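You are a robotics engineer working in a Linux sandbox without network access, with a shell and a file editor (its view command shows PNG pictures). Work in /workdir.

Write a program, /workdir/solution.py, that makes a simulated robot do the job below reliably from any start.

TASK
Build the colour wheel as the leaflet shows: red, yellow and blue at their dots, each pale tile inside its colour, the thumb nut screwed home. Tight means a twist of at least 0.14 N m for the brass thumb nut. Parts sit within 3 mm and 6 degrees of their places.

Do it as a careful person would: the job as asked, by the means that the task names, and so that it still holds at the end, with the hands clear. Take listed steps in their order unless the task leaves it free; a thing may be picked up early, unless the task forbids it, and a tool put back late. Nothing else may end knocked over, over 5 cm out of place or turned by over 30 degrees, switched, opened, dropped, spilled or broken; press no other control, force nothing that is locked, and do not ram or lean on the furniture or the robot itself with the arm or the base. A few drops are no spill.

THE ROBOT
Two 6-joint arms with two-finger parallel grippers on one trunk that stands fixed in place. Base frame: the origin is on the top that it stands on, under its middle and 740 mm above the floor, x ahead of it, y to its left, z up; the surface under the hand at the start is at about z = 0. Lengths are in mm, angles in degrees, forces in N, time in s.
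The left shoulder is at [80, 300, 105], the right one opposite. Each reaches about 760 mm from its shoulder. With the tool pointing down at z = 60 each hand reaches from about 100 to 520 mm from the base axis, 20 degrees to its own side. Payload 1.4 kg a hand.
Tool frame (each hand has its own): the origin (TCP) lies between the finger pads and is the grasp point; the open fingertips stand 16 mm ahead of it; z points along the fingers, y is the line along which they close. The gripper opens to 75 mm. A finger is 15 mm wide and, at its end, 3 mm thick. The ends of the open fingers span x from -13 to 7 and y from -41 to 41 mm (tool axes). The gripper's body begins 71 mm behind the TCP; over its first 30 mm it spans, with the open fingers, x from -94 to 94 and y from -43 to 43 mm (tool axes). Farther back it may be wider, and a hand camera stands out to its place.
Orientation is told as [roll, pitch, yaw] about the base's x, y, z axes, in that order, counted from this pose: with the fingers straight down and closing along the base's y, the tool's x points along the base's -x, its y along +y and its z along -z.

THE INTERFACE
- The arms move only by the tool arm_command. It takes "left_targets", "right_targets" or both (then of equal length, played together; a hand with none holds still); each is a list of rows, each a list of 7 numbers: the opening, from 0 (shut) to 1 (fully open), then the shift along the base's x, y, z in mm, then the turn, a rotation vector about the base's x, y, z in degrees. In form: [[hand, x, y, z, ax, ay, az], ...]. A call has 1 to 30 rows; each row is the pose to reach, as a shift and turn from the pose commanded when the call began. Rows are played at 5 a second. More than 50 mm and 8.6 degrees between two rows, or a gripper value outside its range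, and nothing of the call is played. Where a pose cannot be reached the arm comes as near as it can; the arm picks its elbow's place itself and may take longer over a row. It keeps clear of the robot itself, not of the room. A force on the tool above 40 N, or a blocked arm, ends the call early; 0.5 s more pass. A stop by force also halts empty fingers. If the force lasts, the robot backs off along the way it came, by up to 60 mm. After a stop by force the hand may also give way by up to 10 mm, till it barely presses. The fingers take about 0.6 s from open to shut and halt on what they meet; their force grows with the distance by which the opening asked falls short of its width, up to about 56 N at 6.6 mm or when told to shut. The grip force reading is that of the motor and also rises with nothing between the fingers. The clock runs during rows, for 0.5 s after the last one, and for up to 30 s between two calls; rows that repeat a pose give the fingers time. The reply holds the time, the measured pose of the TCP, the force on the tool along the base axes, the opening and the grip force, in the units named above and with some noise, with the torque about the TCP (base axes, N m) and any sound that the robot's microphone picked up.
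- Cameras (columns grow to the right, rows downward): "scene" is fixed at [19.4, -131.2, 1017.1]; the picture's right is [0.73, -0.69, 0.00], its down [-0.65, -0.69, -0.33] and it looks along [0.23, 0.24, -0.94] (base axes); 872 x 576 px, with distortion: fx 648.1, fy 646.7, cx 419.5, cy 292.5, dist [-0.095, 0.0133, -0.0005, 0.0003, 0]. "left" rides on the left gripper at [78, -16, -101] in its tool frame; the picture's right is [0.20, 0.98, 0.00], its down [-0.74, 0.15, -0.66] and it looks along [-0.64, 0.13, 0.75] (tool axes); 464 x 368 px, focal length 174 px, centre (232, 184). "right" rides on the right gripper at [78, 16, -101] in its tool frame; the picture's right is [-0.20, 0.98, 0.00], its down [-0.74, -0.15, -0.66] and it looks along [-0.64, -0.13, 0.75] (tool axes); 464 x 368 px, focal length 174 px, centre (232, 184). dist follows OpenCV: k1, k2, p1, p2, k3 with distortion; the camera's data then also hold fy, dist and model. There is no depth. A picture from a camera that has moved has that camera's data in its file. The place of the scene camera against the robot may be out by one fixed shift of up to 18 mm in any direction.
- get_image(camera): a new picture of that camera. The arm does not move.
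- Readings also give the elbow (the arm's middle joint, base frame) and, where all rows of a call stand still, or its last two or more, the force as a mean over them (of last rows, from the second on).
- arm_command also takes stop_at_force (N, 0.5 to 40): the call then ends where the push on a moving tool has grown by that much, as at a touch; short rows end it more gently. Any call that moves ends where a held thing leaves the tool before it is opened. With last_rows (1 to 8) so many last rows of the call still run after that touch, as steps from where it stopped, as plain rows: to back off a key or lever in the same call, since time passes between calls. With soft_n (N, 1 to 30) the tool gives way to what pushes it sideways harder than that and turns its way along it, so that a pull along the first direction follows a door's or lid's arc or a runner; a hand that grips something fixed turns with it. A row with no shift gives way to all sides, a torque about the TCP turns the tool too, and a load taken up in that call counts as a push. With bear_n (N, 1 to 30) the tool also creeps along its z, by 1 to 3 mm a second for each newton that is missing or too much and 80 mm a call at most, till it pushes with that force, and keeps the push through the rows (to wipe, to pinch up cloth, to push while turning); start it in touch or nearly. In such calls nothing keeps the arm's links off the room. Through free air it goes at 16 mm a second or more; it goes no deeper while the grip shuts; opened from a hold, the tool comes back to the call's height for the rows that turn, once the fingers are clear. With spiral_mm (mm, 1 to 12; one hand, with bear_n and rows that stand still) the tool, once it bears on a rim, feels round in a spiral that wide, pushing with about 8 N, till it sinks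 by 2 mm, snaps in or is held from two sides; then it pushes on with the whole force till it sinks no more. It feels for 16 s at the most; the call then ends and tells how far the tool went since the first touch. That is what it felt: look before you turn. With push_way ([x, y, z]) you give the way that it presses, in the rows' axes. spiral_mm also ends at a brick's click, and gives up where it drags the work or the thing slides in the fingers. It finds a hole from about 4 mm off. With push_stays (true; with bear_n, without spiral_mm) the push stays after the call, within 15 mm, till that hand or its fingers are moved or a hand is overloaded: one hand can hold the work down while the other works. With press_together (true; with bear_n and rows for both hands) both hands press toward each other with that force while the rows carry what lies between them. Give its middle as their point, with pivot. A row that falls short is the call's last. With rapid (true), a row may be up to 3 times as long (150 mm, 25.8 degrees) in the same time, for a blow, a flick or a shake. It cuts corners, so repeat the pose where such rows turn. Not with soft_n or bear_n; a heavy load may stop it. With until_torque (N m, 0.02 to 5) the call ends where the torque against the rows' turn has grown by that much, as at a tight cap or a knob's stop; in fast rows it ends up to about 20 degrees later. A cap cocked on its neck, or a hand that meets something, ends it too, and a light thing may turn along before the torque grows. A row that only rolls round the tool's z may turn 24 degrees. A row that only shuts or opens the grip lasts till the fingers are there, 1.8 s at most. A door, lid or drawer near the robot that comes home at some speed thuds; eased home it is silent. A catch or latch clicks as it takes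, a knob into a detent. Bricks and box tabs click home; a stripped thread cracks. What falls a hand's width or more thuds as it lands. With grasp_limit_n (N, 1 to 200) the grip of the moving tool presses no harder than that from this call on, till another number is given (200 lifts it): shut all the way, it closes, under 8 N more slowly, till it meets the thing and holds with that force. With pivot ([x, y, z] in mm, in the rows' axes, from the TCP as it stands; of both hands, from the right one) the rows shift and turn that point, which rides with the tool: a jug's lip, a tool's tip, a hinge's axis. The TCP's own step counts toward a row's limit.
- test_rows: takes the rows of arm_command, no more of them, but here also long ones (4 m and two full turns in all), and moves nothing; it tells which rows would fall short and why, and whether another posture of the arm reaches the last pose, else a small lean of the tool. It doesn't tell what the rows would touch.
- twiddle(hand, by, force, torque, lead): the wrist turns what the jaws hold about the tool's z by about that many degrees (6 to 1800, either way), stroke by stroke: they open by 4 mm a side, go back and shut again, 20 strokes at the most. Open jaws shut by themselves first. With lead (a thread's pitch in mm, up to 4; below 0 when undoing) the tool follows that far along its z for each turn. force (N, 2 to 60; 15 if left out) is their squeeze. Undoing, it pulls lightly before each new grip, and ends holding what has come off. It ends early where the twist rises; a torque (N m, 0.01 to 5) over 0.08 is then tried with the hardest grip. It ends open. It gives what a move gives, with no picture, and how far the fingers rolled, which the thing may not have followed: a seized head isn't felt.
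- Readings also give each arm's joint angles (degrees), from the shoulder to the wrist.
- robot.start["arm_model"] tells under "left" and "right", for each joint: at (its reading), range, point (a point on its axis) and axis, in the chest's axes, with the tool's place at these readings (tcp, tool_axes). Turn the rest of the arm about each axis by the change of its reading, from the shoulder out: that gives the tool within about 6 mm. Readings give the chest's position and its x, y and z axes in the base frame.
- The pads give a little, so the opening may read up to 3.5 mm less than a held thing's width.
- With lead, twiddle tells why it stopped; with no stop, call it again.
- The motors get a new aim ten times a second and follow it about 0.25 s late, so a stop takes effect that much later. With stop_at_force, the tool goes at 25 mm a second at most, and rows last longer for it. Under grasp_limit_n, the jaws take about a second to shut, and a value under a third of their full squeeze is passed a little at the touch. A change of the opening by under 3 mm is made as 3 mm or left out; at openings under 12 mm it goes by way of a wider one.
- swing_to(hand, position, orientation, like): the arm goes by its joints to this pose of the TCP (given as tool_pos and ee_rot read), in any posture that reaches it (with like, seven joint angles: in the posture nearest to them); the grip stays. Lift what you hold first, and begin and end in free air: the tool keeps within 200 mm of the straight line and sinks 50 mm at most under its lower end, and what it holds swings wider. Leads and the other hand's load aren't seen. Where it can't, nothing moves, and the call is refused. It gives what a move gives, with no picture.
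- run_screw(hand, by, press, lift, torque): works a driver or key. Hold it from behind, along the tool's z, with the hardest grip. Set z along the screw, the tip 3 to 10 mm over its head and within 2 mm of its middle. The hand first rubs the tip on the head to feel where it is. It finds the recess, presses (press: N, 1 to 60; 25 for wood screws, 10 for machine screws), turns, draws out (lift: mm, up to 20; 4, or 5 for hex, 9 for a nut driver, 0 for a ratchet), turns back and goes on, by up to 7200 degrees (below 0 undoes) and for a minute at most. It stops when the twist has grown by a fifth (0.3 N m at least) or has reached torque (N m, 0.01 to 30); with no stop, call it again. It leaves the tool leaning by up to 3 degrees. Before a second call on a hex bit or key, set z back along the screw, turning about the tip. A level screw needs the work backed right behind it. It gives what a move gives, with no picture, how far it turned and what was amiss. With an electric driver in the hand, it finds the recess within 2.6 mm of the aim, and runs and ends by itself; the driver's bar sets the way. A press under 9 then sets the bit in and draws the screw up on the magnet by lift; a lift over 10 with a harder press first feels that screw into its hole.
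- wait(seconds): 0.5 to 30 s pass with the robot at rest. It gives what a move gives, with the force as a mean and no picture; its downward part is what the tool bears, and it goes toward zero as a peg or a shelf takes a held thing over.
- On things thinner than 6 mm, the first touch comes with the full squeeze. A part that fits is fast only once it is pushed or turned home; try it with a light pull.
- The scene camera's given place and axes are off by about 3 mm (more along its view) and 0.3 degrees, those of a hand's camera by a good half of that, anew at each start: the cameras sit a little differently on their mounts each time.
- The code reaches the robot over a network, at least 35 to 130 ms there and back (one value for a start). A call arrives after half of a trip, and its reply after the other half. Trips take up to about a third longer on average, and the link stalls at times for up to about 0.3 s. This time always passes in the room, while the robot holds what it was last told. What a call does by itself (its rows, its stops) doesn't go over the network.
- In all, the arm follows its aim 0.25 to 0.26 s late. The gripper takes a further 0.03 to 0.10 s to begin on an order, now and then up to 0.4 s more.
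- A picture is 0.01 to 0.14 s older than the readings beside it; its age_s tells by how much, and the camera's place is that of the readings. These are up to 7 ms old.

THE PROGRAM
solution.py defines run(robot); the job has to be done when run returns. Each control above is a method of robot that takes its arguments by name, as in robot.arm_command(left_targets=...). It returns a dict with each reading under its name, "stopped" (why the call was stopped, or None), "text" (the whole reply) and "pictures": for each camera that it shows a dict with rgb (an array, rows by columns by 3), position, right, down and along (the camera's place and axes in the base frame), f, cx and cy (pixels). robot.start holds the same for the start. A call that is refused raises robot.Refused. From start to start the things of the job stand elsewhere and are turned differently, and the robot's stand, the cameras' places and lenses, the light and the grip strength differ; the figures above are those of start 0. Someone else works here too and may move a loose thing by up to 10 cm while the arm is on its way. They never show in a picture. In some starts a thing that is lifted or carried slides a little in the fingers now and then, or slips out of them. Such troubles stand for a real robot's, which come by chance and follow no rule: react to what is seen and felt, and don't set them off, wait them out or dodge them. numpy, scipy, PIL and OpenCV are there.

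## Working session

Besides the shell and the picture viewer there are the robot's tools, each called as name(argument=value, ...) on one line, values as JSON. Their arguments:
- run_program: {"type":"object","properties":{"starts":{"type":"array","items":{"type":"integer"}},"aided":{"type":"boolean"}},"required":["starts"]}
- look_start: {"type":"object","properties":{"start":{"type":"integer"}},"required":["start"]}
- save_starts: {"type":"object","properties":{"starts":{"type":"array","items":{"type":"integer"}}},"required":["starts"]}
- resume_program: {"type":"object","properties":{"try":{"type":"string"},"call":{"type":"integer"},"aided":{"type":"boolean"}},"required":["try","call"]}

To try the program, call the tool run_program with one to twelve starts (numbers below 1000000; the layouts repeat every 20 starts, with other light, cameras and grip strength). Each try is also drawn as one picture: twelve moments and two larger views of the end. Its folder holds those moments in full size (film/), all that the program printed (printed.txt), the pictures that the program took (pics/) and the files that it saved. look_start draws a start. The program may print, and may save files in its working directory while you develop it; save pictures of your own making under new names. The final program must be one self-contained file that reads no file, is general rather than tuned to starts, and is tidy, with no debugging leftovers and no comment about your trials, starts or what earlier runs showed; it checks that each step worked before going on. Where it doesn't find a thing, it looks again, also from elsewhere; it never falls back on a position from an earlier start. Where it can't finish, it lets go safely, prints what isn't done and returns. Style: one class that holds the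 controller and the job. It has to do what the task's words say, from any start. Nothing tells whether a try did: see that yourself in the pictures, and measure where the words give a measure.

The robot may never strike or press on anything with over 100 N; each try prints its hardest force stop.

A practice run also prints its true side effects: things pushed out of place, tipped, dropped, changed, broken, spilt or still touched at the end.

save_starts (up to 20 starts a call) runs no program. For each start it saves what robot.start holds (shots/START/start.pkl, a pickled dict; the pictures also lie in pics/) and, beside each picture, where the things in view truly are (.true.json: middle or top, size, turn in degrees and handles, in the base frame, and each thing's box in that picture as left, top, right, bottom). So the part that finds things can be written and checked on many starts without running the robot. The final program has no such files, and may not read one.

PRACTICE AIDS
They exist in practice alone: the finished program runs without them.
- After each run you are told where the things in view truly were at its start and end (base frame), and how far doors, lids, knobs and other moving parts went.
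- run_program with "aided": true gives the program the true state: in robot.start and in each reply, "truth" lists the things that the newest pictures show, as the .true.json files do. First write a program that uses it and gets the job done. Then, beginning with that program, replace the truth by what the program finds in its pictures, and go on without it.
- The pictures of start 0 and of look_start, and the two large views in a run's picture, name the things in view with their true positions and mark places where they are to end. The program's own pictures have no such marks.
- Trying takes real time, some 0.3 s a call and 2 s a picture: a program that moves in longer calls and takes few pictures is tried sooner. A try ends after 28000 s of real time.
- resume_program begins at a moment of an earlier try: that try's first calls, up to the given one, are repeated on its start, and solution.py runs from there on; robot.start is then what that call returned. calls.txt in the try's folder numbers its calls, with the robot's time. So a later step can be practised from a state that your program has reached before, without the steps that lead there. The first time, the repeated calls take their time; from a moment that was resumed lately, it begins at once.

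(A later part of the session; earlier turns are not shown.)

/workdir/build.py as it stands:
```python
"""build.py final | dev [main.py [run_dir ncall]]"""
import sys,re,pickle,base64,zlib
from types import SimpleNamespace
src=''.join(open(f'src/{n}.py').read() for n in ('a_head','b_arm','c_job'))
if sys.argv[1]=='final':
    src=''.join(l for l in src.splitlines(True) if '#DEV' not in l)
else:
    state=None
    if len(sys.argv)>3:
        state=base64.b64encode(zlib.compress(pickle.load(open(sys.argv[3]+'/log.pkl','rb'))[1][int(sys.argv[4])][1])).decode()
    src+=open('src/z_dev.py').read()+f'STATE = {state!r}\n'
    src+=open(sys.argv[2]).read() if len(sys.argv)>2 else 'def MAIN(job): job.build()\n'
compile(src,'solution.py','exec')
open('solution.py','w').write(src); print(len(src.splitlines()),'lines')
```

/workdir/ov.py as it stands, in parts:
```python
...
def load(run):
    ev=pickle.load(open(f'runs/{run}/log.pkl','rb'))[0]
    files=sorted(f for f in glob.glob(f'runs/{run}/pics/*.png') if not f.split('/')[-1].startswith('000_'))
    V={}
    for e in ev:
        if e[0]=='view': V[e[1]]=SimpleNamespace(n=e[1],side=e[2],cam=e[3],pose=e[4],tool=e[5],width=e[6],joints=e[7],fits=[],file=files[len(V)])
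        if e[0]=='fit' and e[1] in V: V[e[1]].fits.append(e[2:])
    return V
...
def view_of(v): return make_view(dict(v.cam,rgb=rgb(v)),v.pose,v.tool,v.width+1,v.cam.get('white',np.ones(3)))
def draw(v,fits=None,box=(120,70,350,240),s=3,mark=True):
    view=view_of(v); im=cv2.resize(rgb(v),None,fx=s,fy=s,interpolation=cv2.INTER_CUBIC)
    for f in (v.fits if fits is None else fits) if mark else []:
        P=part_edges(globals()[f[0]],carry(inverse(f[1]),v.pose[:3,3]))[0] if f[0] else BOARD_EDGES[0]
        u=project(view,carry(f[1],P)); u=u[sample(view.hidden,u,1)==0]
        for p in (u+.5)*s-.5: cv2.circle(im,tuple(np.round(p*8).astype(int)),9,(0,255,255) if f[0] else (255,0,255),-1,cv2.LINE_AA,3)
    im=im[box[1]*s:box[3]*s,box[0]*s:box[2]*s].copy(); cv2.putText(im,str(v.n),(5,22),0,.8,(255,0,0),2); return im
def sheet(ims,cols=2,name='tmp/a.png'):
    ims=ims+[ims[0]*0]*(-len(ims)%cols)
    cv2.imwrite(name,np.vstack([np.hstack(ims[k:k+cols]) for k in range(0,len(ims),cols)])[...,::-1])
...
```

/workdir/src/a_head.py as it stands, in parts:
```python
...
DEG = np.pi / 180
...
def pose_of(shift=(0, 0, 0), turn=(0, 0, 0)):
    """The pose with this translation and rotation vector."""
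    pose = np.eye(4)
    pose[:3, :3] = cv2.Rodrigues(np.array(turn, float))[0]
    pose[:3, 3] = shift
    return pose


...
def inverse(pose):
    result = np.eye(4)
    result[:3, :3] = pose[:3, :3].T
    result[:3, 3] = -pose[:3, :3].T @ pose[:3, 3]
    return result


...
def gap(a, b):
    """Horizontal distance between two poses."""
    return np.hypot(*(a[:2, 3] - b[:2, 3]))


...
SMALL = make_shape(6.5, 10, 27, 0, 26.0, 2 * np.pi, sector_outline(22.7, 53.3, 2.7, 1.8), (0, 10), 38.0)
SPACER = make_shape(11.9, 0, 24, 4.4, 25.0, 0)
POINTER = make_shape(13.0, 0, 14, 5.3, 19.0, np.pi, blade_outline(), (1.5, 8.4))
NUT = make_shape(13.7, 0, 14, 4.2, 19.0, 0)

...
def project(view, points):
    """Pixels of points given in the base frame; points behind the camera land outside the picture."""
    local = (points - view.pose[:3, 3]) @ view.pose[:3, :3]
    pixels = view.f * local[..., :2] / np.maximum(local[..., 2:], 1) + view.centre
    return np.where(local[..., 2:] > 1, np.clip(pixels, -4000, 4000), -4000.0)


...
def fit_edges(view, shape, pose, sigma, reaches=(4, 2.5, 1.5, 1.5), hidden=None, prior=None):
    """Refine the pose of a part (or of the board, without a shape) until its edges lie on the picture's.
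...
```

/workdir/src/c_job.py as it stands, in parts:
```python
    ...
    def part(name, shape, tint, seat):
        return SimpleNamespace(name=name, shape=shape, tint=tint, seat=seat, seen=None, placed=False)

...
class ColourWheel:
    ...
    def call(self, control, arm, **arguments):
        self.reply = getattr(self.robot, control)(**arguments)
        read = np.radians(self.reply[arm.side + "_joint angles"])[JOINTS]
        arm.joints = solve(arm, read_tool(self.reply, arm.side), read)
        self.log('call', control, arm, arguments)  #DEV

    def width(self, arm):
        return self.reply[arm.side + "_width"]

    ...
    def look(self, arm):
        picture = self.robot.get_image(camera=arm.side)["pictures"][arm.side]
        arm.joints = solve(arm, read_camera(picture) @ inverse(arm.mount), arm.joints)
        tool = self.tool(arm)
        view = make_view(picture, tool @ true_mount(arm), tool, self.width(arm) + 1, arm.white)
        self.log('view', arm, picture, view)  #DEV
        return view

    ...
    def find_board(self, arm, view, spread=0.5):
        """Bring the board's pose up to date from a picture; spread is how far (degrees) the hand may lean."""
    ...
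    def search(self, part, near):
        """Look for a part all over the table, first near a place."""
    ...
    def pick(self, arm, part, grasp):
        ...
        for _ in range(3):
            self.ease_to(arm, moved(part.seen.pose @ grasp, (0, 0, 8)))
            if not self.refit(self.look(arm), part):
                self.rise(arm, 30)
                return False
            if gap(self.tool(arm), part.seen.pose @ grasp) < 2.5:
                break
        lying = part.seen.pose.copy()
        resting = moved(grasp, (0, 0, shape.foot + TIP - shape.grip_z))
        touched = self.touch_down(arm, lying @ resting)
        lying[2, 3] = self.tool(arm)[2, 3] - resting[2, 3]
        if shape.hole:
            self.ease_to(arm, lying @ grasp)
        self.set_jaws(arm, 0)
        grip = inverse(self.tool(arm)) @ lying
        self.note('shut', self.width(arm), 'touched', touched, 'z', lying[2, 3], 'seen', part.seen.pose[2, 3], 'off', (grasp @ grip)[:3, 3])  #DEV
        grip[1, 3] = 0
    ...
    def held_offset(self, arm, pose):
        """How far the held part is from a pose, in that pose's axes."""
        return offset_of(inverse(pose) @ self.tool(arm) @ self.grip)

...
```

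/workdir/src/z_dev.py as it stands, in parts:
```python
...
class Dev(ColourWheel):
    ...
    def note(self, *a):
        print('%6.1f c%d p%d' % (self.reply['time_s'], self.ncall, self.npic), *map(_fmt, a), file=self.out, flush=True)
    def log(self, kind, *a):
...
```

run_program(starts=[0,1,2,3,9,13], aided=true)

```text
start 0: the program ran to its end; ended at 970 s after 396 calls; force stops 0; side effects: wheel nut is still touched; picture: runs/008_start0/film.png
truly, at the start (base frame, mm): colour wheel board middle [374.0, 117.0, 34.0], turned -89.0 degrees; large red tile middle [356.0, -140.0, 18.0], turned -86.0 degrees; large orange tile middle [454.0, 431.0, 18.0], turned -102.0 degrees; large yellow tile middle [273.0, 431.0, 18.0], turned 80.0 degrees; large green tile middle [258.0, -132.0, 18.0], turned -100.0 degrees; large blue tile middle [360.0, 427.0, 18.0], turned -76.0 degrees; large purple tile middle [456.0, -149.0, 18.0], turned 92.0 degrees; small pale red tile middle [266.0, 311.0, 18.0], turned -60.0 degrees; small pale orange tile middle [319.0, -233.0, 18.0], turned 1.0 degrees; small pale yellow tile middle [389.0, -236.0, 18.0], turned -174.0 degrees; small pale green tile middle [399.0, 314.0, 18.0], turned -110.0 degrees; small pale blue tile middle [249.0, -227.0, 18.0], turned -24.0 degrees; small pale purple tile middle [334.0, 310.0, 18.0], turned 70.0 degrees; wooden spacer middle [468.0, 310.0, 16.0], turned -90.0 degrees; black pointer middle [300.0, -288.0, 11.0], turned -94.0 degrees; brass thumb nut middle [448.0, -279.0, 11.0], turned 86.0 degrees
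truly, at the end (base frame, mm): colour wheel board middle [374.0, 117.0, 34.0], turned -89.0 degrees; large red tile middle [448.0, 119.0, 25.0], turned -89.0 degrees; large orange tile middle [412.0, 53.0, 25.0], turned -149.0 degrees; large yellow tile middle [338.0, 51.0, 25.0], turned 151.0 degrees; large green tile middle [299.0, 116.0, 25.0], turned 91.0 degrees; large blue tile middle [335.0, 181.0, 25.0], turned 31.0 degrees; large purple tile middle [410.0, 182.0, 25.0], turned -29.0 degrees; small pale red tile middle [411.0, 118.0, 25.0], turned -89.0 degrees; small pale orange tile middle [393.0, 85.0, 25.0], turned -149.0 degrees; small pale yellow tile middle [356.0, 84.0, 25.0], turned 151.0 degrees; small pale green tile middle [337.0, 116.0, 25.0], turned 91.0 degrees; small pale blue tile middle [354.0, 148.0, 25.0], turned 31.0 degrees; small pale purple tile middle [392.0, 149.0, 25.0], turned -29.0 degrees; wooden spacer middle [374.0, 117.0, 31.0], turned -119.0 degrees; black pointer middle [374.0, 117.0, 50.0], turned -149.0 degrees; brass thumb nut middle [374.0, 117.0, 72.0], turned 178.0 degrees
~~~~~~~~~~~~~~~~~~~~~~~~~~~~~~~~~~~~~^^^^^^^^^^^^^^^^^^^^^^^
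  File "solution.py", line 1095, in slip_on
    if self.held.shape is NUT: self.checkpoint('nut on'); raise RuntimeError('stop')  #DEV
                                                          ^^^^^^^^^^^^^^^^^^^^^^^^^^
RuntimeError: stop

time 969.9 placed 14

start 1: the program ran to its end; ended at 697 s after 305 calls; force stops 0; side effects: wheel nut is still touched; picture: runs/008_start1/film.png
truly, at the start (base frame, mm): colour wheel board middle [339.0, -5.0, 34.0], turned -91.0 degrees; large red tile middle [333.0, -225.0, 18.0], turned -77.0 degrees; large orange tile middle [442.0, 314.0, 18.0], turned -111.0 degrees; large yellow tile middle [264.0, 343.0, 18.0], turned 71.0 degrees; large green tile middle [235.0, -233.0, 18.0], turned -91.0 degrees; large blue tile middle [349.0, 325.0, 18.0], turned -85.0 degrees; large purple tile middle [433.0, -216.0, 18.0], turned 101.0 degrees; small pale red tile middle [238.0, 226.0, 18.0], turned -69.0 degrees; small pale orange tile middle [312.0, -321.0, 18.0], turned 10.0 degrees; small pale yellow tile middle [382.0, -313.0, 18.0], turned -165.0 degrees; small pale green tile middle [370.0, 208.0, 18.0], turned -119.0 degrees; small pale blue tile middle [242.0, -328.0, 18.0], turned -15.0 degrees; small pale purple tile middle [305.0, 214.0, 18.0], turned 61.0 degrees; wooden spacer middle [437.0, 192.0, 16.0], turned -99.0 degrees; black pointer middle [303.0, -380.0, 11.0], turned -85.0 degrees; brass thumb nut middle [447.0, -346.0, 11.0], turned 95.0 degrees
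truly, at the end (base frame, mm): colour wheel board middle [340.0, -6.0, 34.0], turned -91.0 degrees; large red tile middle [414.0, -7.0, 25.0], turned -90.0 degrees; large orange tile middle [376.0, -71.0, 25.0], turned -151.0 degrees; large yellow tile middle [302.0, -70.0, 25.0], turned 150.0 degrees; large green tile middle [265.0, -5.0, 25.0], turned 89.0 degrees; large blue tile middle [304.0, 59.0, 25.0], turned 29.0 degrees; large purple tile middle [378.0, 58.0, 25.0], turned -32.0 degrees; small pale red tile middle [377.0, -6.0, 25.0], turned -90.0 degrees; small pale orange tile middle [358.0, -38.0, 25.0], turned -151.0 degrees; small pale yellow tile middle [321.0, -37.0, 25.0], turned 149.0 degrees; small pale green tile middle [303.0, -5.0, 25.0], turned 89.0 degrees; small pale blue tile middle [321.0, 26.0, 25.0], turned 29.0 degrees; small pale purple tile middle [359.0, 26.0, 25.0], turned -31.0 degrees; wooden spacer middle [339.0, -5.0, 31.0], turned -101.0 degrees; black pointer middle [340.0, -6.0, 50.0], turned -151.0 degrees; brass thumb nut middle [340.0, -6.0, 72.0], turned -54.0 degrees
~~~~~~~~~~~~~~~~~~~~~~~~~~~~~~~~~~~~~^^^^^^^^^^^^^^^^^^^^^^^
  File "solution.py", line 1095, in slip_on
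    if self.held.shape is NUT: self.checkpoint('nut on'); raise RuntimeError('stop')  #DEV
                                                          ^^^^^^^^^^^^^^^^^^^^^^^^^^
RuntimeError: stop

time 696.7 placed 14

start 2: the program ran to its end; ended at 835 s after 353 calls; force stops 0; side effects: wheel nut is still touched; picture: runs/008_start2/film.png
truly, at the start (base frame, mm): colour wheel board middle [253.0, 106.0, 34.0], turned -94.0 degrees; large red tile middle [292.0, -143.0, 18.0], turned -75.0 degrees; large orange tile middle [381.0, 427.0, 18.0], turned -102.0 degrees; large yellow tile middle [201.0, 426.0, 18.0], turned 80.0 degrees; large green tile middle [195.0, -154.0, 18.0], turned -89.0 degrees; large blue tile middle [287.0, 422.0, 18.0], turned -76.0 degrees; large purple tile middle [393.0, -132.0, 18.0], turned 103.0 degrees; small pale red tile middle [194.0, 306.0, 18.0], turned -60.0 degrees; small pale orange tile middle [275.0, -241.0, 18.0], turned 12.0 degrees; small pale yellow tile middle [344.0, -230.0, 18.0], turned -163.0 degrees; small pale green tile middle [327.0, 310.0, 18.0], turned -110.0 degrees; small pale blue tile middle [205.0, -249.0, 18.0], turned -13.0 degrees; small pale purple tile middle [262.0, 305.0, 18.0], turned 70.0 degrees; wooden spacer middle [396.0, 306.0, 16.0], turned -90.0 degrees; black pointer middle [267.0, -299.0, 11.0], turned -83.0 degrees; brass thumb nut middle [410.0, -261.0, 11.0], turned 97.0 degrees
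truly, at the end (base frame, mm): colour wheel board middle [253.0, 106.0, 34.0], turned -94.0 degrees; large red tile middle [327.0, 100.0, 25.0], turned -94.0 degrees; large orange tile middle [286.0, 39.0, 25.0], turned -154.0 degrees; large yellow tile middle [211.0, 44.0, 25.0], turned 146.0 degrees; large green tile middle [178.0, 111.0, 25.0], turned 86.0 degrees; large blue tile middle [220.0, 174.0, 25.0], turned 26.0 degrees; large purple tile middle [295.0, 169.0, 25.0], turned -34.0 degrees; small pale red tile middle [290.0, 104.0, 25.0], turned -93.0 degrees; small pale orange tile middle [269.0, 73.0, 25.0], turned -153.0 degrees; small pale yellow tile middle [232.0, 75.0, 25.0], turned 146.0 degrees; small pale green tile middle [216.0, 109.0, 25.0], turned 86.0 degrees; small pale blue tile middle [236.0, 139.0, 25.0], turned 26.0 degrees; small pale purple tile middle [273.0, 137.0, 25.0], turned -34.0 degrees; wooden spacer middle [253.0, 107.0, 31.0], turned 57.0 degrees; black pointer middle [253.0, 106.0, 50.0], turned 26.0 degrees; brass thumb nut middle [253.0, 106.0, 72.0], turned 118.0 degrees
~~~~~~~~~~~~~~~~~~~~~~~~~~~~~~~~~~~~~^^^^^^^^^^^^^^^^^^^^^^^
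  File "solution.py", line 1095, in slip_on
    if self.held.shape is NUT: self.checkpoint('nut on'); raise RuntimeError('stop')  #DEV
                                                          ^^^^^^^^^^^^^^^^^^^^^^^^^^
RuntimeError: stop

time 835.4 placed 14

start 3: the program ran to its end; ended at 710 s after 302 calls; force stops 0; side effects: wheel nut is still touched; picture: runs/008_start3/film.png
truly, at the start (base frame, mm): colour wheel board middle [335.0, -5.0, 34.0], turned -88.0 degrees; large red tile middle [329.0, -221.0, 18.0], turned -78.0 degrees; large orange tile middle [444.0, 326.0, 18.0], turned -103.0 degrees; large yellow tile middle [263.0, 330.0, 18.0], turned 79.0 degrees; large green tile middle [231.0, -226.0, 18.0], turned -92.0 degrees; large blue tile middle [350.0, 324.0, 18.0], turned -77.0 degrees; large purple tile middle [429.0, -215.0, 18.0], turned 100.0 degrees; small pale red tile middle [254.0, 210.0, 18.0], turned -61.0 degrees; small pale orange tile middle [305.0, -317.0, 18.0], turned 9.0 degrees; small pale yellow tile middle [375.0, -311.0, 18.0], turned -166.0 degrees; small pale green tile middle [387.0, 211.0, 18.0], turned -111.0 degrees; small pale blue tile middle [235.0, -322.0, 18.0], turned -16.0 degrees; small pale purple tile middle [322.0, 207.0, 18.0], turned 69.0 degrees; wooden spacer middle [456.0, 205.0, 16.0], turned -91.0 degrees; black pointer middle [294.0, -375.0, 11.0], turned -86.0 degrees; brass thumb nut middle [439.0, -345.0, 11.0], turned 94.0 degrees
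truly, at the end (base frame, mm): colour wheel board middle [335.0, -4.0, 34.0], turned -88.0 degrees; large red tile middle [410.0, -2.0, 25.0], turned -88.0 degrees; large orange tile middle [375.0, -67.0, 25.0], turned -148.0 degrees; large yellow tile middle [300.0, -71.0, 25.0], turned 152.0 degrees; large green tile middle [260.0, -8.0, 25.0], turned 92.0 degrees; large blue tile middle [296.0, 59.0, 25.0], turned 32.0 degrees; large purple tile middle [370.0, 62.0, 25.0], turned -28.0 degrees; small pale red tile middle [372.0, -2.0, 25.0], turned -88.0 degrees; small pale orange tile middle [355.0, -36.0, 25.0], turned -148.0 degrees; small pale yellow tile middle [318.0, -37.0, 25.0], turned 152.0 degrees; small pale green tile middle [298.0, -6.0, 25.0], turned 92.0 degrees; small pale blue tile middle [315.0, 27.0, 25.0], turned 31.0 degrees; small pale purple tile middle [352.0, 29.0, 25.0], turned -28.0 degrees; wooden spacer middle [335.0, -4.0, 31.0], turned -148.0 degrees; black pointer middle [335.0, -5.0, 50.0], turned -148.0 degrees; brass thumb nut middle [337.0, -7.0, 76.0], turned 157.0 degrees
~~~~~~~~~~~~~~~~~~~~~~~~~~~~~~~~~~~~~^^^^^^^^^^^^^^^^^^^^^^^
  File "solution.py", line 1095, in slip_on
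    if self.held.shape is NUT: self.checkpoint('nut on'); raise RuntimeError('stop')  #DEV
                                                          ^^^^^^^^^^^^^^^^^^^^^^^^^^
RuntimeError: stop

time 710.0 placed 14

start 9: the program ran to its end; ended at 695 s after 300 calls; force stops 0; side effects: wheel nut is still touched; picture: runs/008_start9/film.png
truly, at the start (base frame, mm): colour wheel board middle [358.0, -6.0, 34.0], turned -88.0 degrees; large red tile middle [348.0, -247.0, 18.0], turned -175.0 degrees; large orange tile middle [437.0, 319.0, 18.0], turned -103.0 degrees; large yellow tile middle [257.0, 322.0, 18.0], turned 79.0 degrees; large green tile middle [245.0, -213.0, 18.0], turned -101.0 degrees; large blue tile middle [343.0, 316.0, 18.0], turned -77.0 degrees; large purple tile middle [443.0, -232.0, 18.0], turned 91.0 degrees; small pale red tile middle [248.0, 202.0, 18.0], turned -61.0 degrees; small pale orange tile middle [305.0, -314.0, 18.0], turned 0.0 degrees; small pale yellow tile middle [375.0, -318.0, 18.0], turned -175.0 degrees; small pale green tile middle [381.0, 203.0, 18.0], turned -111.0 degrees; small pale blue tile middle [235.0, -308.0, 18.0], turned -25.0 degrees; small pale purple tile middle [316.0, 199.0, 18.0], turned 69.0 degrees; wooden spacer middle [450.0, 198.0, 16.0], turned -91.0 degrees; black pointer middle [286.0, -370.0, 11.0], turned -95.0 degrees; brass thumb nut middle [434.0, -362.0, 11.0], turned 85.0 degrees
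truly, at the end (base frame, mm): colour wheel board middle [358.0, -7.0, 34.0], turned -89.0 degrees; large red tile middle [432.0, -5.0, 25.0], turned -89.0 degrees; large orange tile middle [396.0, -70.0, 25.0], turned -149.0 degrees; large yellow tile middle [322.0, -73.0, 25.0], turned 151.0 degrees; large green tile middle [283.0, -8.0, 25.0], turned 92.0 degrees; large blue tile middle [319.0, 57.0, 25.0], turned 31.0 degrees; large purple tile middle [394.0, 59.0, 25.0], turned -29.0 degrees; small pale red tile middle [395.0, -5.0, 25.0], turned -89.0 degrees; small pale orange tile middle [377.0, -38.0, 25.0], turned -149.0 degrees; small pale yellow tile middle [340.0, -39.0, 25.0], turned 151.0 degrees; small pale green tile middle [320.0, -7.0, 25.0], turned 91.0 degrees; small pale blue tile middle [338.0, 24.0, 25.0], turned 31.0 degrees; small pale purple tile middle [375.0, 26.0, 25.0], turned -29.0 degrees; wooden spacer middle [357.0, -6.0, 31.0], turned -149.0 degrees; black pointer middle [358.0, -7.0, 50.0], turned -148.0 degrees; brass thumb nut middle [358.0, -7.0, 72.0], turned 145.0 degrees
~~~~~~~~~~~~~~~~~~~~~~~~~~~~~~~~~~~~~^^^^^^^^^^^^^^^^^^^^^^^
  File "solution.py", line 1095, in slip_on
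    if self.held.shape is NUT: self.checkpoint('nut on'); raise RuntimeError('stop')  #DEV
                                                          ^^^^^^^^^^^^^^^^^^^^^^^^^^
RuntimeError: stop

time 695.5 placed 14

start 13: the program ran to its end; ended at 717 s after 309 calls; force stops 0; side effects: wheel nut is still touched; picture: runs/008_start13/film.png
truly, at the start (base frame, mm): colour wheel board middle [343.0, -2.0, 34.0], turned -92.0 degrees; large red tile middle [353.0, -244.0, 18.0], turned -83.0 degrees; large orange tile middle [435.0, 335.0, 18.0], turned -98.0 degrees; large yellow tile middle [255.0, 324.0, 18.0], turned 84.0 degrees; large green tile middle [255.0, -242.0, 18.0], turned -97.0 degrees; large blue tile middle [358.0, 327.0, 18.0], turned -76.0 degrees; large purple tile middle [454.0, -247.0, 18.0], turned 95.0 degrees; small pale red tile middle [256.0, 204.0, 18.0], turned -56.0 degrees; small pale orange tile middle [323.0, -338.0, 18.0], turned 4.0 degrees; small pale yellow tile middle [392.0, -337.0, 18.0], turned -171.0 degrees; small pale green tile middle [388.0, 216.0, 18.0], turned -106.0 degrees; small pale blue tile middle [252.0, -337.0, 18.0], turned -21.0 degrees; small pale purple tile middle [323.0, 207.0, 18.0], turned 74.0 degrees; wooden spacer middle [457.0, 216.0, 16.0], turned -86.0 degrees; black pointer middle [307.0, -395.0, 11.0], turned -91.0 degrees; brass thumb nut middle [454.0, -377.0, 11.0], turned 89.0 degrees
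truly, at the end (base frame, mm): colour wheel board middle [344.0, -1.0, 34.0], turned -92.0 degrees; large red tile middle [418.0, -4.0, 25.0], turned -92.0 degrees; large orange tile middle [378.0, -67.0, 25.0], turned -152.0 degrees; large yellow tile middle [304.0, -64.0, 25.0], turned 148.0 degrees; large green tile middle [269.0, 1.0, 25.0], turned 87.0 degrees; large blue tile middle [309.0, 65.0, 25.0], turned 28.0 degrees; large purple tile middle [383.0, 62.0, 25.0], turned -32.0 degrees; small pale red tile middle [381.0, -2.0, 25.0], turned -92.0 degrees; small pale orange tile middle [361.0, -34.0, 25.0], turned -152.0 degrees; small pale yellow tile middle [324.0, -33.0, 25.0], turned 148.0 degrees; small pale green tile middle [307.0, 0.0, 25.0], turned 87.0 degrees; small pale blue tile middle [326.0, 31.0, 25.0], turned 28.0 degrees; small pale purple tile middle [363.0, 30.0, 25.0], turned -32.0 degrees; wooden spacer middle [344.0, -1.0, 31.0], turned -148.0 degrees; black pointer middle [344.0, -2.0, 50.0], turned -152.0 degrees; brass thumb nut middle [344.0, -1.0, 72.0], turned -33.0 degrees
~~~~~~~~~~~~~~~~~~~~~~~~~~~~~~~~~~~~~^^^^^^^^^^^^^^^^^^^^^^^
  File "solution.py", line 1095, in slip_on
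    if self.held.shape is NUT: self.checkpoint('nut on'); raise RuntimeError('stop')  #DEV
                                                          ^^^^^^^^^^^^^^^^^^^^^^^^^^
RuntimeError: stop

time 717.0 placed 14
```

```bash
cd /workdir && cat > sm.py <<'EOF'
"""sm.py run-prefix : summary of the logs"""
import sys,glob,re,numpy as np
for d in sorted(glob.glob(f'runs/{sys.argv[1]}*')):
    L=open(d+'/notes.txt').read().splitlines()
    nums=lambda l:[float(x) for x in re.findall(r'-?\d+\.\d+',l[l.index('['):])]
    T=[(l,nums(l)) for l in L if 'TIPPED' in l]
    print('==',d,L[-1][:40],'tips',len(T),'z',' '.join('%.1f'%n[2] for l,n in T))
    for l,n in T:
        if n[2]>2: print('  ',l[:130])
    for l in L:
        if re.search(r'SLIPPED|LOWERED|SEARCH|LOST|STOPPED|relay True|TEXT|NUT|SLID|FAIL|Error',l): print('  ',l[:170])
    sh=lambda k:[float(l.split(k+' ')[1].split()[0]) for l in L if ' '+k+' ' in l and re.search(r'p\d+ '+k+' ',l)]
    print('   min shares: refit %.2f grip %.2f board %.2f'%tuple(min(sh(k)+[1]) for k in('refit','grip','board')),'lineups',sum('lineup' in l for l in L),'plans',sum('PLAN' in l for l in L),'board count',min([int(l.split('board ')[1].split()[1]) for l in L if re.search(r'p\d+ board ',l)]+[999]))
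EOF
python3 sm.py 008
```

```text
== runs/008_start0  969.9 c396 p124 END real 1058.49 tips 13 z -0.4 -0.1 -0.3 -0.8 -0.3 -0.9 6.8 -0.8 0.2 -0.4 -0.1 -0.5 -0.4
    491.1 c200 p71 TIPPED pale blue tile [-4.52 -0.27 6.76 -0.24 0.50 -0.41]
    109.4 c47 p20 SEARCH thumb nut
    283.3 c117 p46 PLAN large purple tile right cost 3.84 yaw -60.00 lean 0.00 relay True
    505.2 c206 p72 PLAN pale yellow tile right cost 3.82 yaw 15.00 lean 0.00 relay True
    691.3 c283 p95 PLAN pale orange tile right cost 3.79 yaw -105.00 lean 0.00 relay True
    800.5 c328 p108 SLIPPED spacer 50.00 [-0.26 -0.12 42.17 -0.04 -0.21 -0.05]
    804.7 c329 p108 LOWERED spacer [-1.18 -0.58 -0.84 -0.35 0.27 0.22]
    807.8 c331 p108 PLAN pointer right cost 4.38 yaw 180.00 lean 0.00 relay True
    879.6 c361 p116 SLIPPED pointer 26.00 [0.49 0.34 15.20 0.24 -0.17 0.11]
    883.8 c362 p116 LOWERED pointer [-0.68 0.31 -1.06 0.23 0.03 0.01]
    886.7 c364 p116 PLAN thumb nut right cost 3.97 yaw 105.00 lean 0.00 relay True
    969.9 c396 p124 SLIPPED thumb nut 12.00 [-0.04 0.75 7.04 0.05 0.09 0.01]
       if self.held.shape is NUT: self.checkpoint('nut on'); raise RuntimeError('stop')  #DEV
   RuntimeError: stop
   min shares: refit 0.64 grip 0.56 board 0.90 lineups 32 plans 20 board count 111
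== runs/008_start1  696.7 c305 p99 END real 770.74 tips 12 z -0.9 -0.1 -0.2 0.4 0.3 -0.3 0.2 -0.4 -0.4 -1.2 -0.2 -0.3
    609.2 c268 p89 SLIPPED spacer 50.00 [-0.48 -0.02 40.73 0.03 -0.09 0.00]
    613.4 c269 p89 LOWERED spacer [-0.20 1.07 -0.96 0.21 -0.19 -0.10]
    651.2 c286 p94 SLIPPED pointer 26.00 [-0.55 0.00 14.85 -0.21 -0.10 0.18]
    655.4 c287 p94 LOWERED pointer [-0.90 -0.91 -1.34 -0.31 0.00 0.17]
    696.7 c305 p99 SLIPPED thumb nut 12.00 [1.10 -0.75 7.13 -0.30 -0.24 -0.22]
       if self.held.shape is NUT: self.checkpoint('nut on'); raise RuntimeError('stop')  #DEV
   RuntimeError: stop
   min shares: refit 0.61 grip 0.36 board 0.77 lineups 34 plans 15 board count 131
== runs/008_start13  717.0 c309 p102 END real 784.33 tips 12 z -1.4 0.4 -1.0 0.3 -0.8 -0.4 -0.5 -0.8 -0.9 -1.1 -1.0 -0.5
    619.7 c268 p90 SLIPPED spacer 50.00 [0.17 0.13 41.68 0.10 -0.41 -0.10]
    623.8 c269 p90 LOWERED spacer [0.44 -1.35 -1.18 -0.52 -0.22 -0.16]
    668.4 c289 p96 SLIPPED pointer 26.00 [-0.39 0.25 16.46 0.06 -0.28 0.02]
    672.5 c290 p96 LOWERED pointer [0.03 -0.49 -0.89 -0.14 -0.38 0.12]
    717.0 c309 p102 SLIPPED thumb nut 12.00 [0.20 -0.47 6.87 -0.22 0.32 0.22]
       if self.held.shape is NUT: self.checkpoint('nut on'); raise RuntimeError('stop')  #DEV
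   RuntimeError: stop
   min shares: refit 0.77 grip 0.65 board 0.92 lineups 36 plans 15 board count 127
== runs/008_start2  835.4 c353 p113 END real 880.51 tips 12 z -0.3 -0.1 -1.3 -0.2 0.1 -0.7 -0.1 0.4 -0.6 -0.7 -0.3 -0.2
    239.4 c106 p40 PLAN large purple tile right cost 3.80 yaw 105.00 lean 0.00 relay True
    455.2 c192 p65 PLAN pale yellow tile right cost 3.78 yaw -15.00 lean 0.00 relay True
    744.3 c314 p102 SLIPPED spacer 50.00 [-0.02 0.32 40.08 -0.08 -0.36 0.01]
    748.5 c315 p102 LOWERED spacer [0.23 -0.24 -0.80 0.01 -0.46 0.11]
    788.9 c334 p108 SLIPPED pointer 26.00 [1.05 -0.55 15.72 0.13 -0.28 -0.02]
    793.1 c335 p108 LOWERED pointer [2.11 0.40 -1.15 -0.05 -0.59 0.14]
    835.4 c353 p113 SLIPPED thumb nut 12.00 [-0.19 0.09 7.10 0.03 -0.26 -0.07]
       if self.held.shape is NUT: self.checkpoint('nut on'); raise RuntimeError('stop')  #DEV
   RuntimeError: stop
   min shares: refit 0.45 grip 0.58 board 0.93 lineups 33 plans 19 board count 128
== runs/008_start3  710.0 c302 p97 END real 766.94 tips 12 z -0.6 -0.3 -0.3 0.5 0.2 -0.5 0.5 -0.6 -0.7 -0.5 -1.1 -0.5
    615.7 c261 p85 SLIPPED spacer 50.00 [0.62 0.22 42.26 -0.10 -0.54 -0.08]
    619.9 c262 p85 LOWERED spacer [-0.24 -1.23 -1.78 -0.49 0.05 -0.12]
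    662.1 c280 p90 SLIPPED pointer 26.00 [0.52 -0.02 15.69 -0.19 -0.20 -0.27]
    666.3 c281 p90 LOWERED pointer [0.23 -0.42 -1.02 -0.29 -0.20 -0.07]
    710.0 c302 p97 SLIPPED thumb nut 12.00 [0.29 -0.15 10.47 -0.23 -0.97 0.08]
       if self.held.shape is NUT: self.checkpoint('nut on'); raise RuntimeError('stop')  #DEV
   RuntimeError: stop
   min shares: refit 0.67 grip 0.43 board 0.92 lineups 30 plans 15 board count 127
== runs/008_start9  695.5 c300 p99 END real 748.84 tips 12 z -0.9 0.4 -1.6 -0.7 -1.3 0.3 -0.6 -1.0 -0.6 -0.6 -0.3 -0.6
    607.6 c263 p89 SLIPPED spacer 50.00 [0.37 -0.42 40.24 -0.18 -0.15 -0.16]
    611.8 c264 p89 LOWERED spacer [-0.46 -1.55 -1.60 -0.59 0.24 -0.15]
    653.7 c282 p94 SLIPPED pointer 26.00 [-0.84 0.13 15.58 0.14 0.05 -0.14]
    657.9 c283 p94 LOWERED pointer [-0.17 0.02 -1.21 0.03 0.25 0.16]
    695.5 c300 p99 SLIPPED thumb nut 12.00 [0.59 0.47 6.49 0.03 -0.49 0.29]
       if self.held.shape is NUT: self.checkpoint('nut on'); raise RuntimeError('stop')  #DEV
   RuntimeError: stop
   min shares: refit 0.68 grip 0.51 board 0.88 lineups 34 plans 15 board count 122
```

View /workdir/runs/008_start1/film.png

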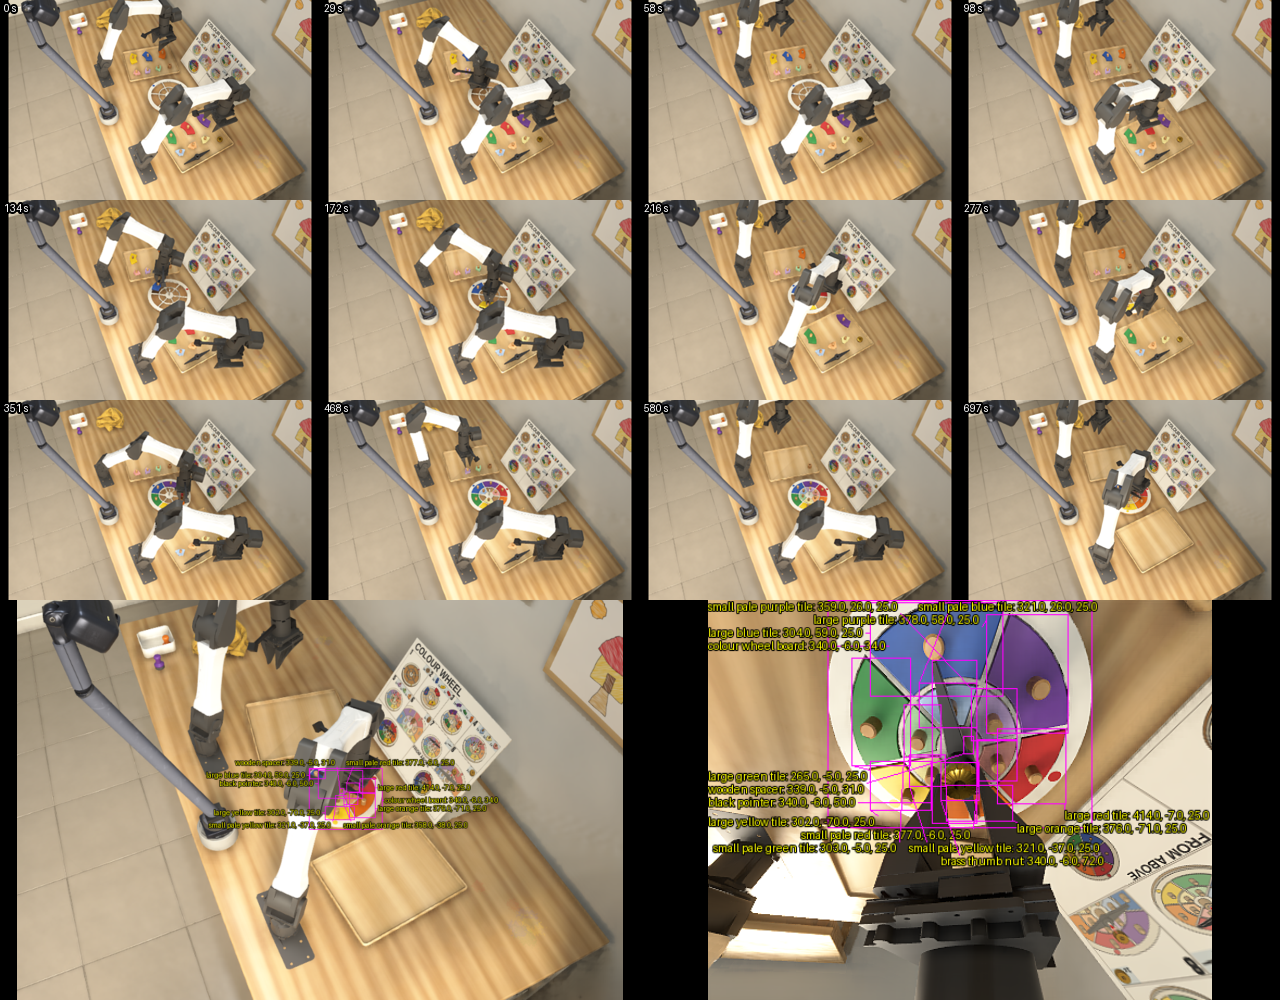

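```bash
cd /workdir && tail -32 runs/008_start3/notes.txt | cut -c1-200 | grep -v "ease miss" | head -22; python3 - <<'EOF'
from ov import *
ims=[]
for run,ns in (('008_start3',(93,94,95,97)),('008_start13',(97,98,99,102)),('008_start0',(117,118,119,124))):
    V=load(run)
    for n in ns:
        v=V[n]; f=[f for f in v.fits if f[0]=='NUT']
        u=project(view_of(v),f[0][1][:3,3]+(0,0,8)).astype(int) if f else (232,170)
        b=(u[0]-28,u[1]-28,u[0]+28,u[1]+28)
        ims+=[draw(v,f,b,s=4,mark=False),draw(v,f,b,s=4)]
sheet(ims,6)
EOF
```

```text
 700.0 c299 p96 board 1.00 163 [333.70 -4.61 21.01] [-0.00 0.23 2.62]
 700.0 c299 p96 lineup [-1.90 1.95 9.44 0.57 -0.45 -0.67]
 703.1 c301 p97 grip 0.43 53 change [0.41 -0.14 -0.13 0.05 -0.05 -0.00] at [2.99 -2.01 19.34] loose 0.78 [0.53 3.98 -6.79 0.15 -0.63 0.00]
 703.1 c301 p97 board 1.00 152 [333.99 -4.66 20.89] [-0.04 0.09 2.45]
 703.1 c301 p97 lineup [-0.90 -1.52 -2.31 0.38 0.38 0.14]
 703.1 c301 p97 CHECKPOINT nut above
 710.0 c302 p97 SLIPPED thumb nut 12.00 [0.29 -0.15 10.47 -0.23 -0.97 0.08]
 710.0 c302 p97 CHECKPOINT nut on
 710.0 c302 p97 Traceback (most recent call last):
  File "solution.py", line 1200, in run
    MAIN(job)
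    ~~~~^^^^^
  File "solution.py", line 1207, in MAIN
    def MAIN(job): job.build()
                   ~~~~~~~~~^^
  File "solution.py", line 1141, in build
    self.install(part)
    ~~~~~~~~~~~~^^^^^^
  File "solution.py", line 1126, in install
    elif self.insert(arm, target):
         ~~~~~~~~~~~^^^^^^^^^^^^^
  File "solution.py", line 1111, in insert
```

View /workdir/tmp/a.png

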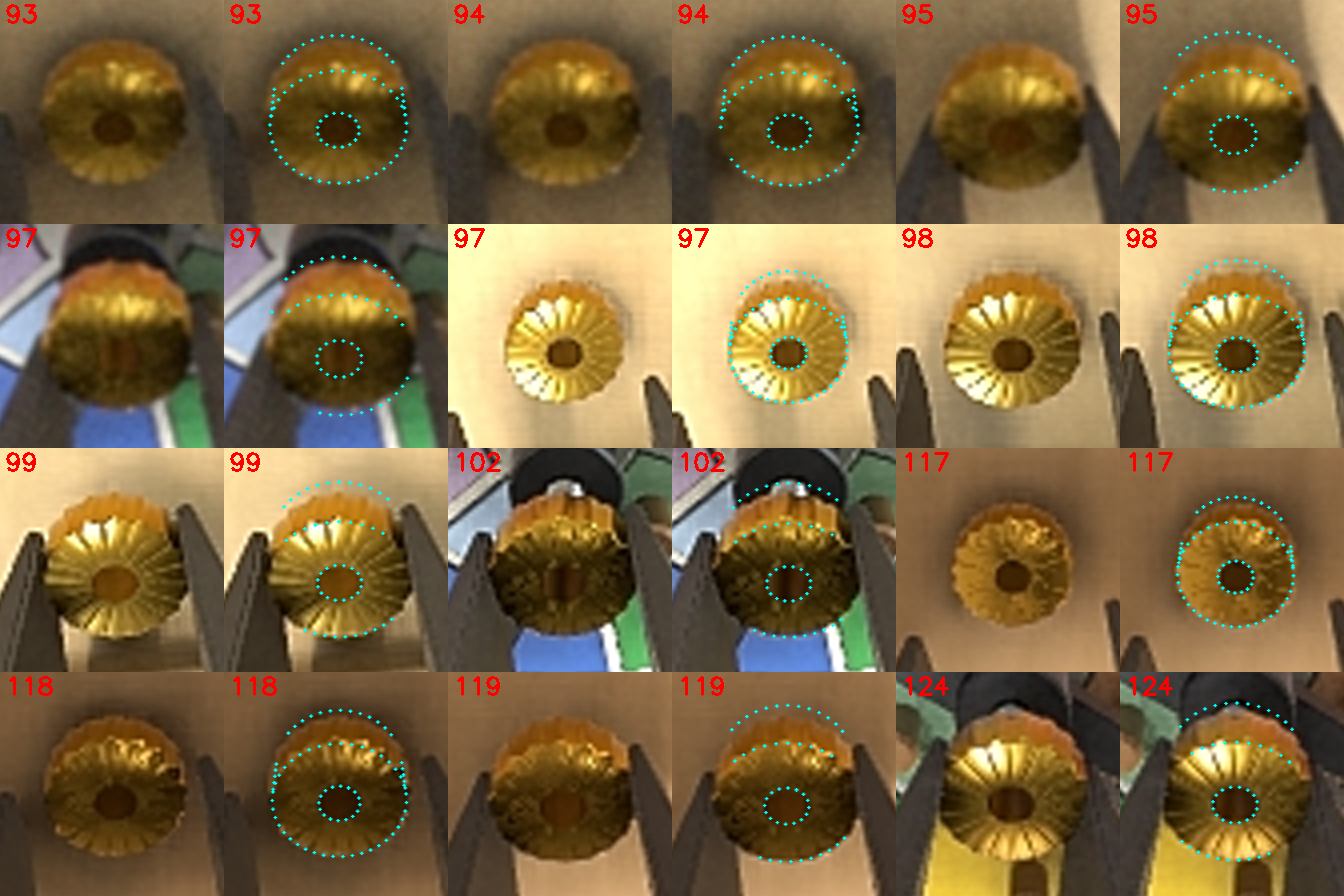

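```bash
cd /workdir && cat > geo4.py <<'EOF'
from ov import *
import copy,itertools
D={'NUT':[],'SPACER':[],'POINTER':[]}
for d in sorted(glob.glob('runs/008*')):
    V=load(d[5:])
    for v in V.values():
        for f in v.fits:
            if f[0] in D and gap(f[1],v.tool)<8: D[f[0]].append((view_of(v),f[1],v.width<2*globals()[f[0]].radius+3,d[-2:],v.n,v.width))
for name,grid in (('NUT',dict(radius=[13.2,13.5,13.8,14.1],foot=[2,3,4,5],hole=[3.6,3.9,4.2,4.5],top=[13,14,15])),('SPACER',dict(radius=[11.6,11.9,12.2],foot=[0,1,2],hole=[4.1,4.4,4.7,5],top=[23,24,25])),('POINTER',dict(radius=[12.7,13,13.3],hole=[4.4,4.7,5,5.3,5.6],top=[13,14,15]))):
    sh=globals()[name]; print(name,len(D[name]),'widths',sorted({d[5] for d in D[name] if d[2]}))
    def score():
        r=[fit_edges(v,sh,p,(4,4,.3,.4,.4,8) if held else (8,8,1.5,.7,.7,8)).share for v,p,held,*_ in D[name]]
        return np.mean(r),min(r)
    for it in range(2):
        for k,vals in grid.items():
            res=[]
            for x in vals: setattr(sh,k,x); res.append(score())
            setattr(sh,k,vals[int(np.argmax([r[0] for r in res]))])
            if it: print('  ',k,*['%.1f:%.3f/%.2f'%(x,*r) for x,r in zip(vals,res)])
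EOF
python3 geo4.py
```

```text
NUT 36 widths [26.3, 26.6, 26.7]
   radius 13.2:0.802/0.63 13.5:0.790/0.56 13.8:0.757/0.47 14.1:0.682/0.27
   foot 2.0:0.783/0.56 3.0:0.802/0.63 4.0:0.771/0.56 5.0:0.726/0.46
   hole 3.6:0.719/0.57 3.9:0.770/0.64 4.2:0.802/0.63 4.5:0.784/0.61
   top 13.0:0.744/0.54 14.0:0.802/0.63 15.0:0.772/0.50
SPACER 32 widths [22.3, 22.4, 22.8, 22.9, 23.0]
   radius 11.6:0.872/0.73 11.9:0.908/0.78 12.2:0.899/0.78
   foot 0.0:0.883/0.66 1.0:0.908/0.78 2.0:0.899/0.78
   hole 4.1:0.884/0.78 4.4:0.908/0.78 4.7:0.856/0.68 5.0:0.704/0.47
   top 23.0:0.881/0.77 24.0:0.908/0.78 25.0:0.868/0.59
POINTER 35 widths [24.8, 24.9]
   radius 12.7:0.872/0.68 13.0:0.880/0.70 13.3:0.862/0.65
   hole 4.4:0.880/0.70 4.7:0.868/0.68 5.0:0.837/0.68 5.3:0.813/0.65 5.6:0.812/0.65
   top 13.0:0.863/0.63 14.0:0.880/0.68 15.0:0.880/0.70
```

```bash
cd /workdir && sed -i 's/^NUT = make_shape(13.7, 0, 14, 4.2, 19.0, 0)/NUT = make_shape(13.3, 3, 14, 4.2, 19.0, 0)/; s/^SPACER = make_shape(11.9, 0, 24/SPACER = make_shape(11.9, 1, 24/; s/^POINTER = make_shape(13.0, 0, 14, 5.3/POINTER = make_shape(13.0, 0, 14, 4.4/' src/a_head.py && sed -i 's/resting = moved(grasp, (0, 0, shape.foot + TIP - shape.grip_z))/resting = moved(grasp, (0, 0, TIP - shape.grip_z if shape.hole else 0))/' src/c_job.py && tail -3 runs/008_start1/calls.txt | cut -c1-200; for s in 1 3; do grep " grip " runs/008_start$s/notes.txt | sed 's/.* at \(\[[^]]*\]\).*/\1/' | awk 'NR%3==0' | tr '\n' ' '; echo; done; grep CHECK runs/008_start*/notes.txt | grep nut
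cat > exp_nut.py <<'EOF'
def MAIN(job):
    self=job; arm=self.arms[1]; part=self.parts[14]; self.held=part
    seat=arm.board@part.seat
    def rep(tag):
        self.note(tag,self.held_offset(arm,seat)/[1,1,1,DEG,DEG,DEG],'w',self.width(arm),'F',self.reply['right_force'],'T',self.reply['right_ft_torque'],'q',arm.joints/DEG)
    rep('start')
    for k in range(6):
        self.call('twiddle',arm,hand='right',by=540,force=15,torque=0.25,lead=1.25)
        self.note('TEXT',self.reply['text'].replace('\n',' | ')[:900] if k==0 else [l for l in self.reply['text'].split('\n') if not l.startswith(('left_','right_','chest'))])
        rep('twiddled')
        b=arm.board; v=self.look(arm); self.find_board(arm,v)
        f=fit_edges(v,NUT,arm.board@part.seat@pose_of((0,0,max(0,7-2*k))),(.3,.3,5,.3,.3,1),(6,4,2.5,1.5,1.5)); self.log('fit',NUT,f)
        self.note('nut seen',f.share,(inverse(arm.board@part.seat)@f.pose)[:3,3])
EOF
python3 build.py dev exp_nut.py runs/008_start1 305
```

```text
303 690.1 s arm_command
304 690.1 s get_image
305 696.7 s arm_command
[0.65 0.02 26.95] [-0.40 0.21 27.02] [-1.79 -2.97 26.58] [0.66 -0.07 26.28] [0.79 0.13 25.90] [1.42 -0.89 26.91] [-0.95 0.11 26.46] [-1.19 -2.38 26.06] [1.80 -1.10 26.12] [0.36 0.45 26.26] [1.67 0.14 26.33] [1.65 0.28 26.03] [0.32 -0.85 26.22] [0.17 -0.16 22.33] [-0.31 -0.52 18.43] [-0.28 -1.46 18.65] 
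[0.28 -0.03 26.40] [0.71 0.05 26.55] [1.65 -1.28 26.65] [0.88 -0.97 26.47] [2.94 -0.91 26.59] [-0.61 -0.28 26.36] [1.95 -2.09 25.95] [2.21 -1.05 26.43] [0.85 -0.06 26.72] [6.30 0.30 26.67] [0.39 0.03 26.82] [-0.30 -1.09 26.35] [0.05 0.21 23.39] [-0.63 -0.93 18.57] [2.99 -2.01 19.34] 
runs/008_start0/notes.txt: 886.7 c364 p116 CHECKPOINT before thumb nut
runs/008_start0/notes.txt: 963.1 c395 p124 CHECKPOINT nut above
runs/008_start0/notes.txt: 969.9 c396 p124 CHECKPOINT nut on
runs/008_start1/notes.txt: 658.1 c289 p94 CHECKPOINT before thumb nut
runs/008_start1/notes.txt: 690.1 c304 p99 CHECKPOINT nut above
runs/008_start1/notes.txt: 696.7 c305 p99 CHECKPOINT nut on
runs/008_start13/notes.txt: 675.1 c292 p96 CHECKPOINT before thumb nut
runs/008_start13/notes.txt: 710.3 c308 p102 CHECKPOINT nut above
runs/008_start13/notes.txt: 717.0 c309 p102 CHECKPOINT nut on
runs/008_start2/notes.txt: 795.7 c337 p108 CHECKPOINT before thumb nut
runs/008_start2/notes.txt: 828.7 c352 p113 CHECKPOINT nut above
runs/008_start2/notes.txt: 835.4 c353 p113 CHECKPOINT nut on
runs/008_start3/notes.txt: 668.9 c283 p90 CHECKPOINT before thumb nut
runs/008_start3/notes.txt: 703.1 c301 p97 CHECKPOINT nut above
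runs/008_start3/notes.txt: 710.0 c302 p97 CHECKPOINT nut on
runs/008_start9/notes.txt: 660.7 c285 p94 CHECKPOINT before thumb nut
runs/008_start9/notes.txt: 688.7 c299 p99 CHECKPOINT nut above
runs/008_start9/notes.txt: 695.5 c300 p99 CHECKPOINT nut on
1219 lines
```

resume_program(try="008_start1", call=305, aided=true)

```text
start 1: the program ran to its end; ended at 1064 s after 12 calls; force stops 0; side effects: wheel inner red is still touched; picture: runs/009_start1/film.png
truly, at the start (base frame, mm): colour wheel board middle [339.0, -5.0, 34.0], turned -91.0 degrees; large red tile middle [333.0, -225.0, 18.0], turned -77.0 degrees; large orange tile middle [442.0, 314.0, 18.0], turned -111.0 degrees; large yellow tile middle [264.0, 343.0, 18.0], turned 71.0 degrees; large green tile middle [235.0, -233.0, 18.0], turned -91.0 degrees; large blue tile middle [349.0, 325.0, 18.0], turned -85.0 degrees; large purple tile middle [433.0, -216.0, 18.0], turned 101.0 degrees; small pale red tile middle [238.0, 226.0, 18.0], turned -69.0 degrees; small pale orange tile middle [312.0, -321.0, 18.0], turned 10.0 degrees; small pale yellow tile middle [382.0, -313.0, 18.0], turned -165.0 degrees; small pale green tile middle [370.0, 208.0, 18.0], turned -119.0 degrees; small pale blue tile middle [242.0, -328.0, 18.0], turned -15.0 degrees; small pale purple tile middle [305.0, 214.0, 18.0], turned 61.0 degrees; wooden spacer middle [437.0, 192.0, 16.0], turned -99.0 degrees; black pointer middle [303.0, -380.0, 11.0], turned -85.0 degrees; brass thumb nut middle [447.0, -346.0, 11.0], turned 95.0 degrees
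truly, at the end (base frame, mm): colour wheel board middle [341.0, -6.0, 34.0], turned -91.0 degrees; large red tile middle [415.0, -7.0, 25.0], turned -91.0 degrees; large orange tile middle [377.0, -71.0, 25.0], turned -151.0 degrees; large yellow tile middle [302.0, -70.0, 25.0], turned 149.0 degrees; large green tile middle [266.0, -5.0, 25.0], turned 89.0 degrees; large blue tile middle [304.0, 59.0, 25.0], turned 29.0 degrees; large purple tile middle [378.0, 58.0, 25.0], turned -31.0 degrees; small pale red tile middle [378.0, -7.0, 25.0], turned -91.0 degrees; small pale orange tile middle [359.0, -38.0, 25.0], turned -151.0 degrees; small pale yellow tile middle [320.0, -39.0, 29.0], turned 151.0 degrees; small pale green tile middle [303.0, -5.0, 25.0], turned 88.0 degrees; small pale blue tile middle [322.0, 26.0, 25.0], turned 29.0 degrees; small pale purple tile middle [359.0, 26.0, 25.0], turned -31.0 degrees; wooden spacer middle [340.0, -6.0, 31.0], turned -104.0 degrees; black pointer middle [340.0, -6.0, 50.0], turned -154.0 degrees; brass thumb nut middle [341.0, -6.0, 72.0], turned -55.0 degrees
time 1063.6 placed 14
```

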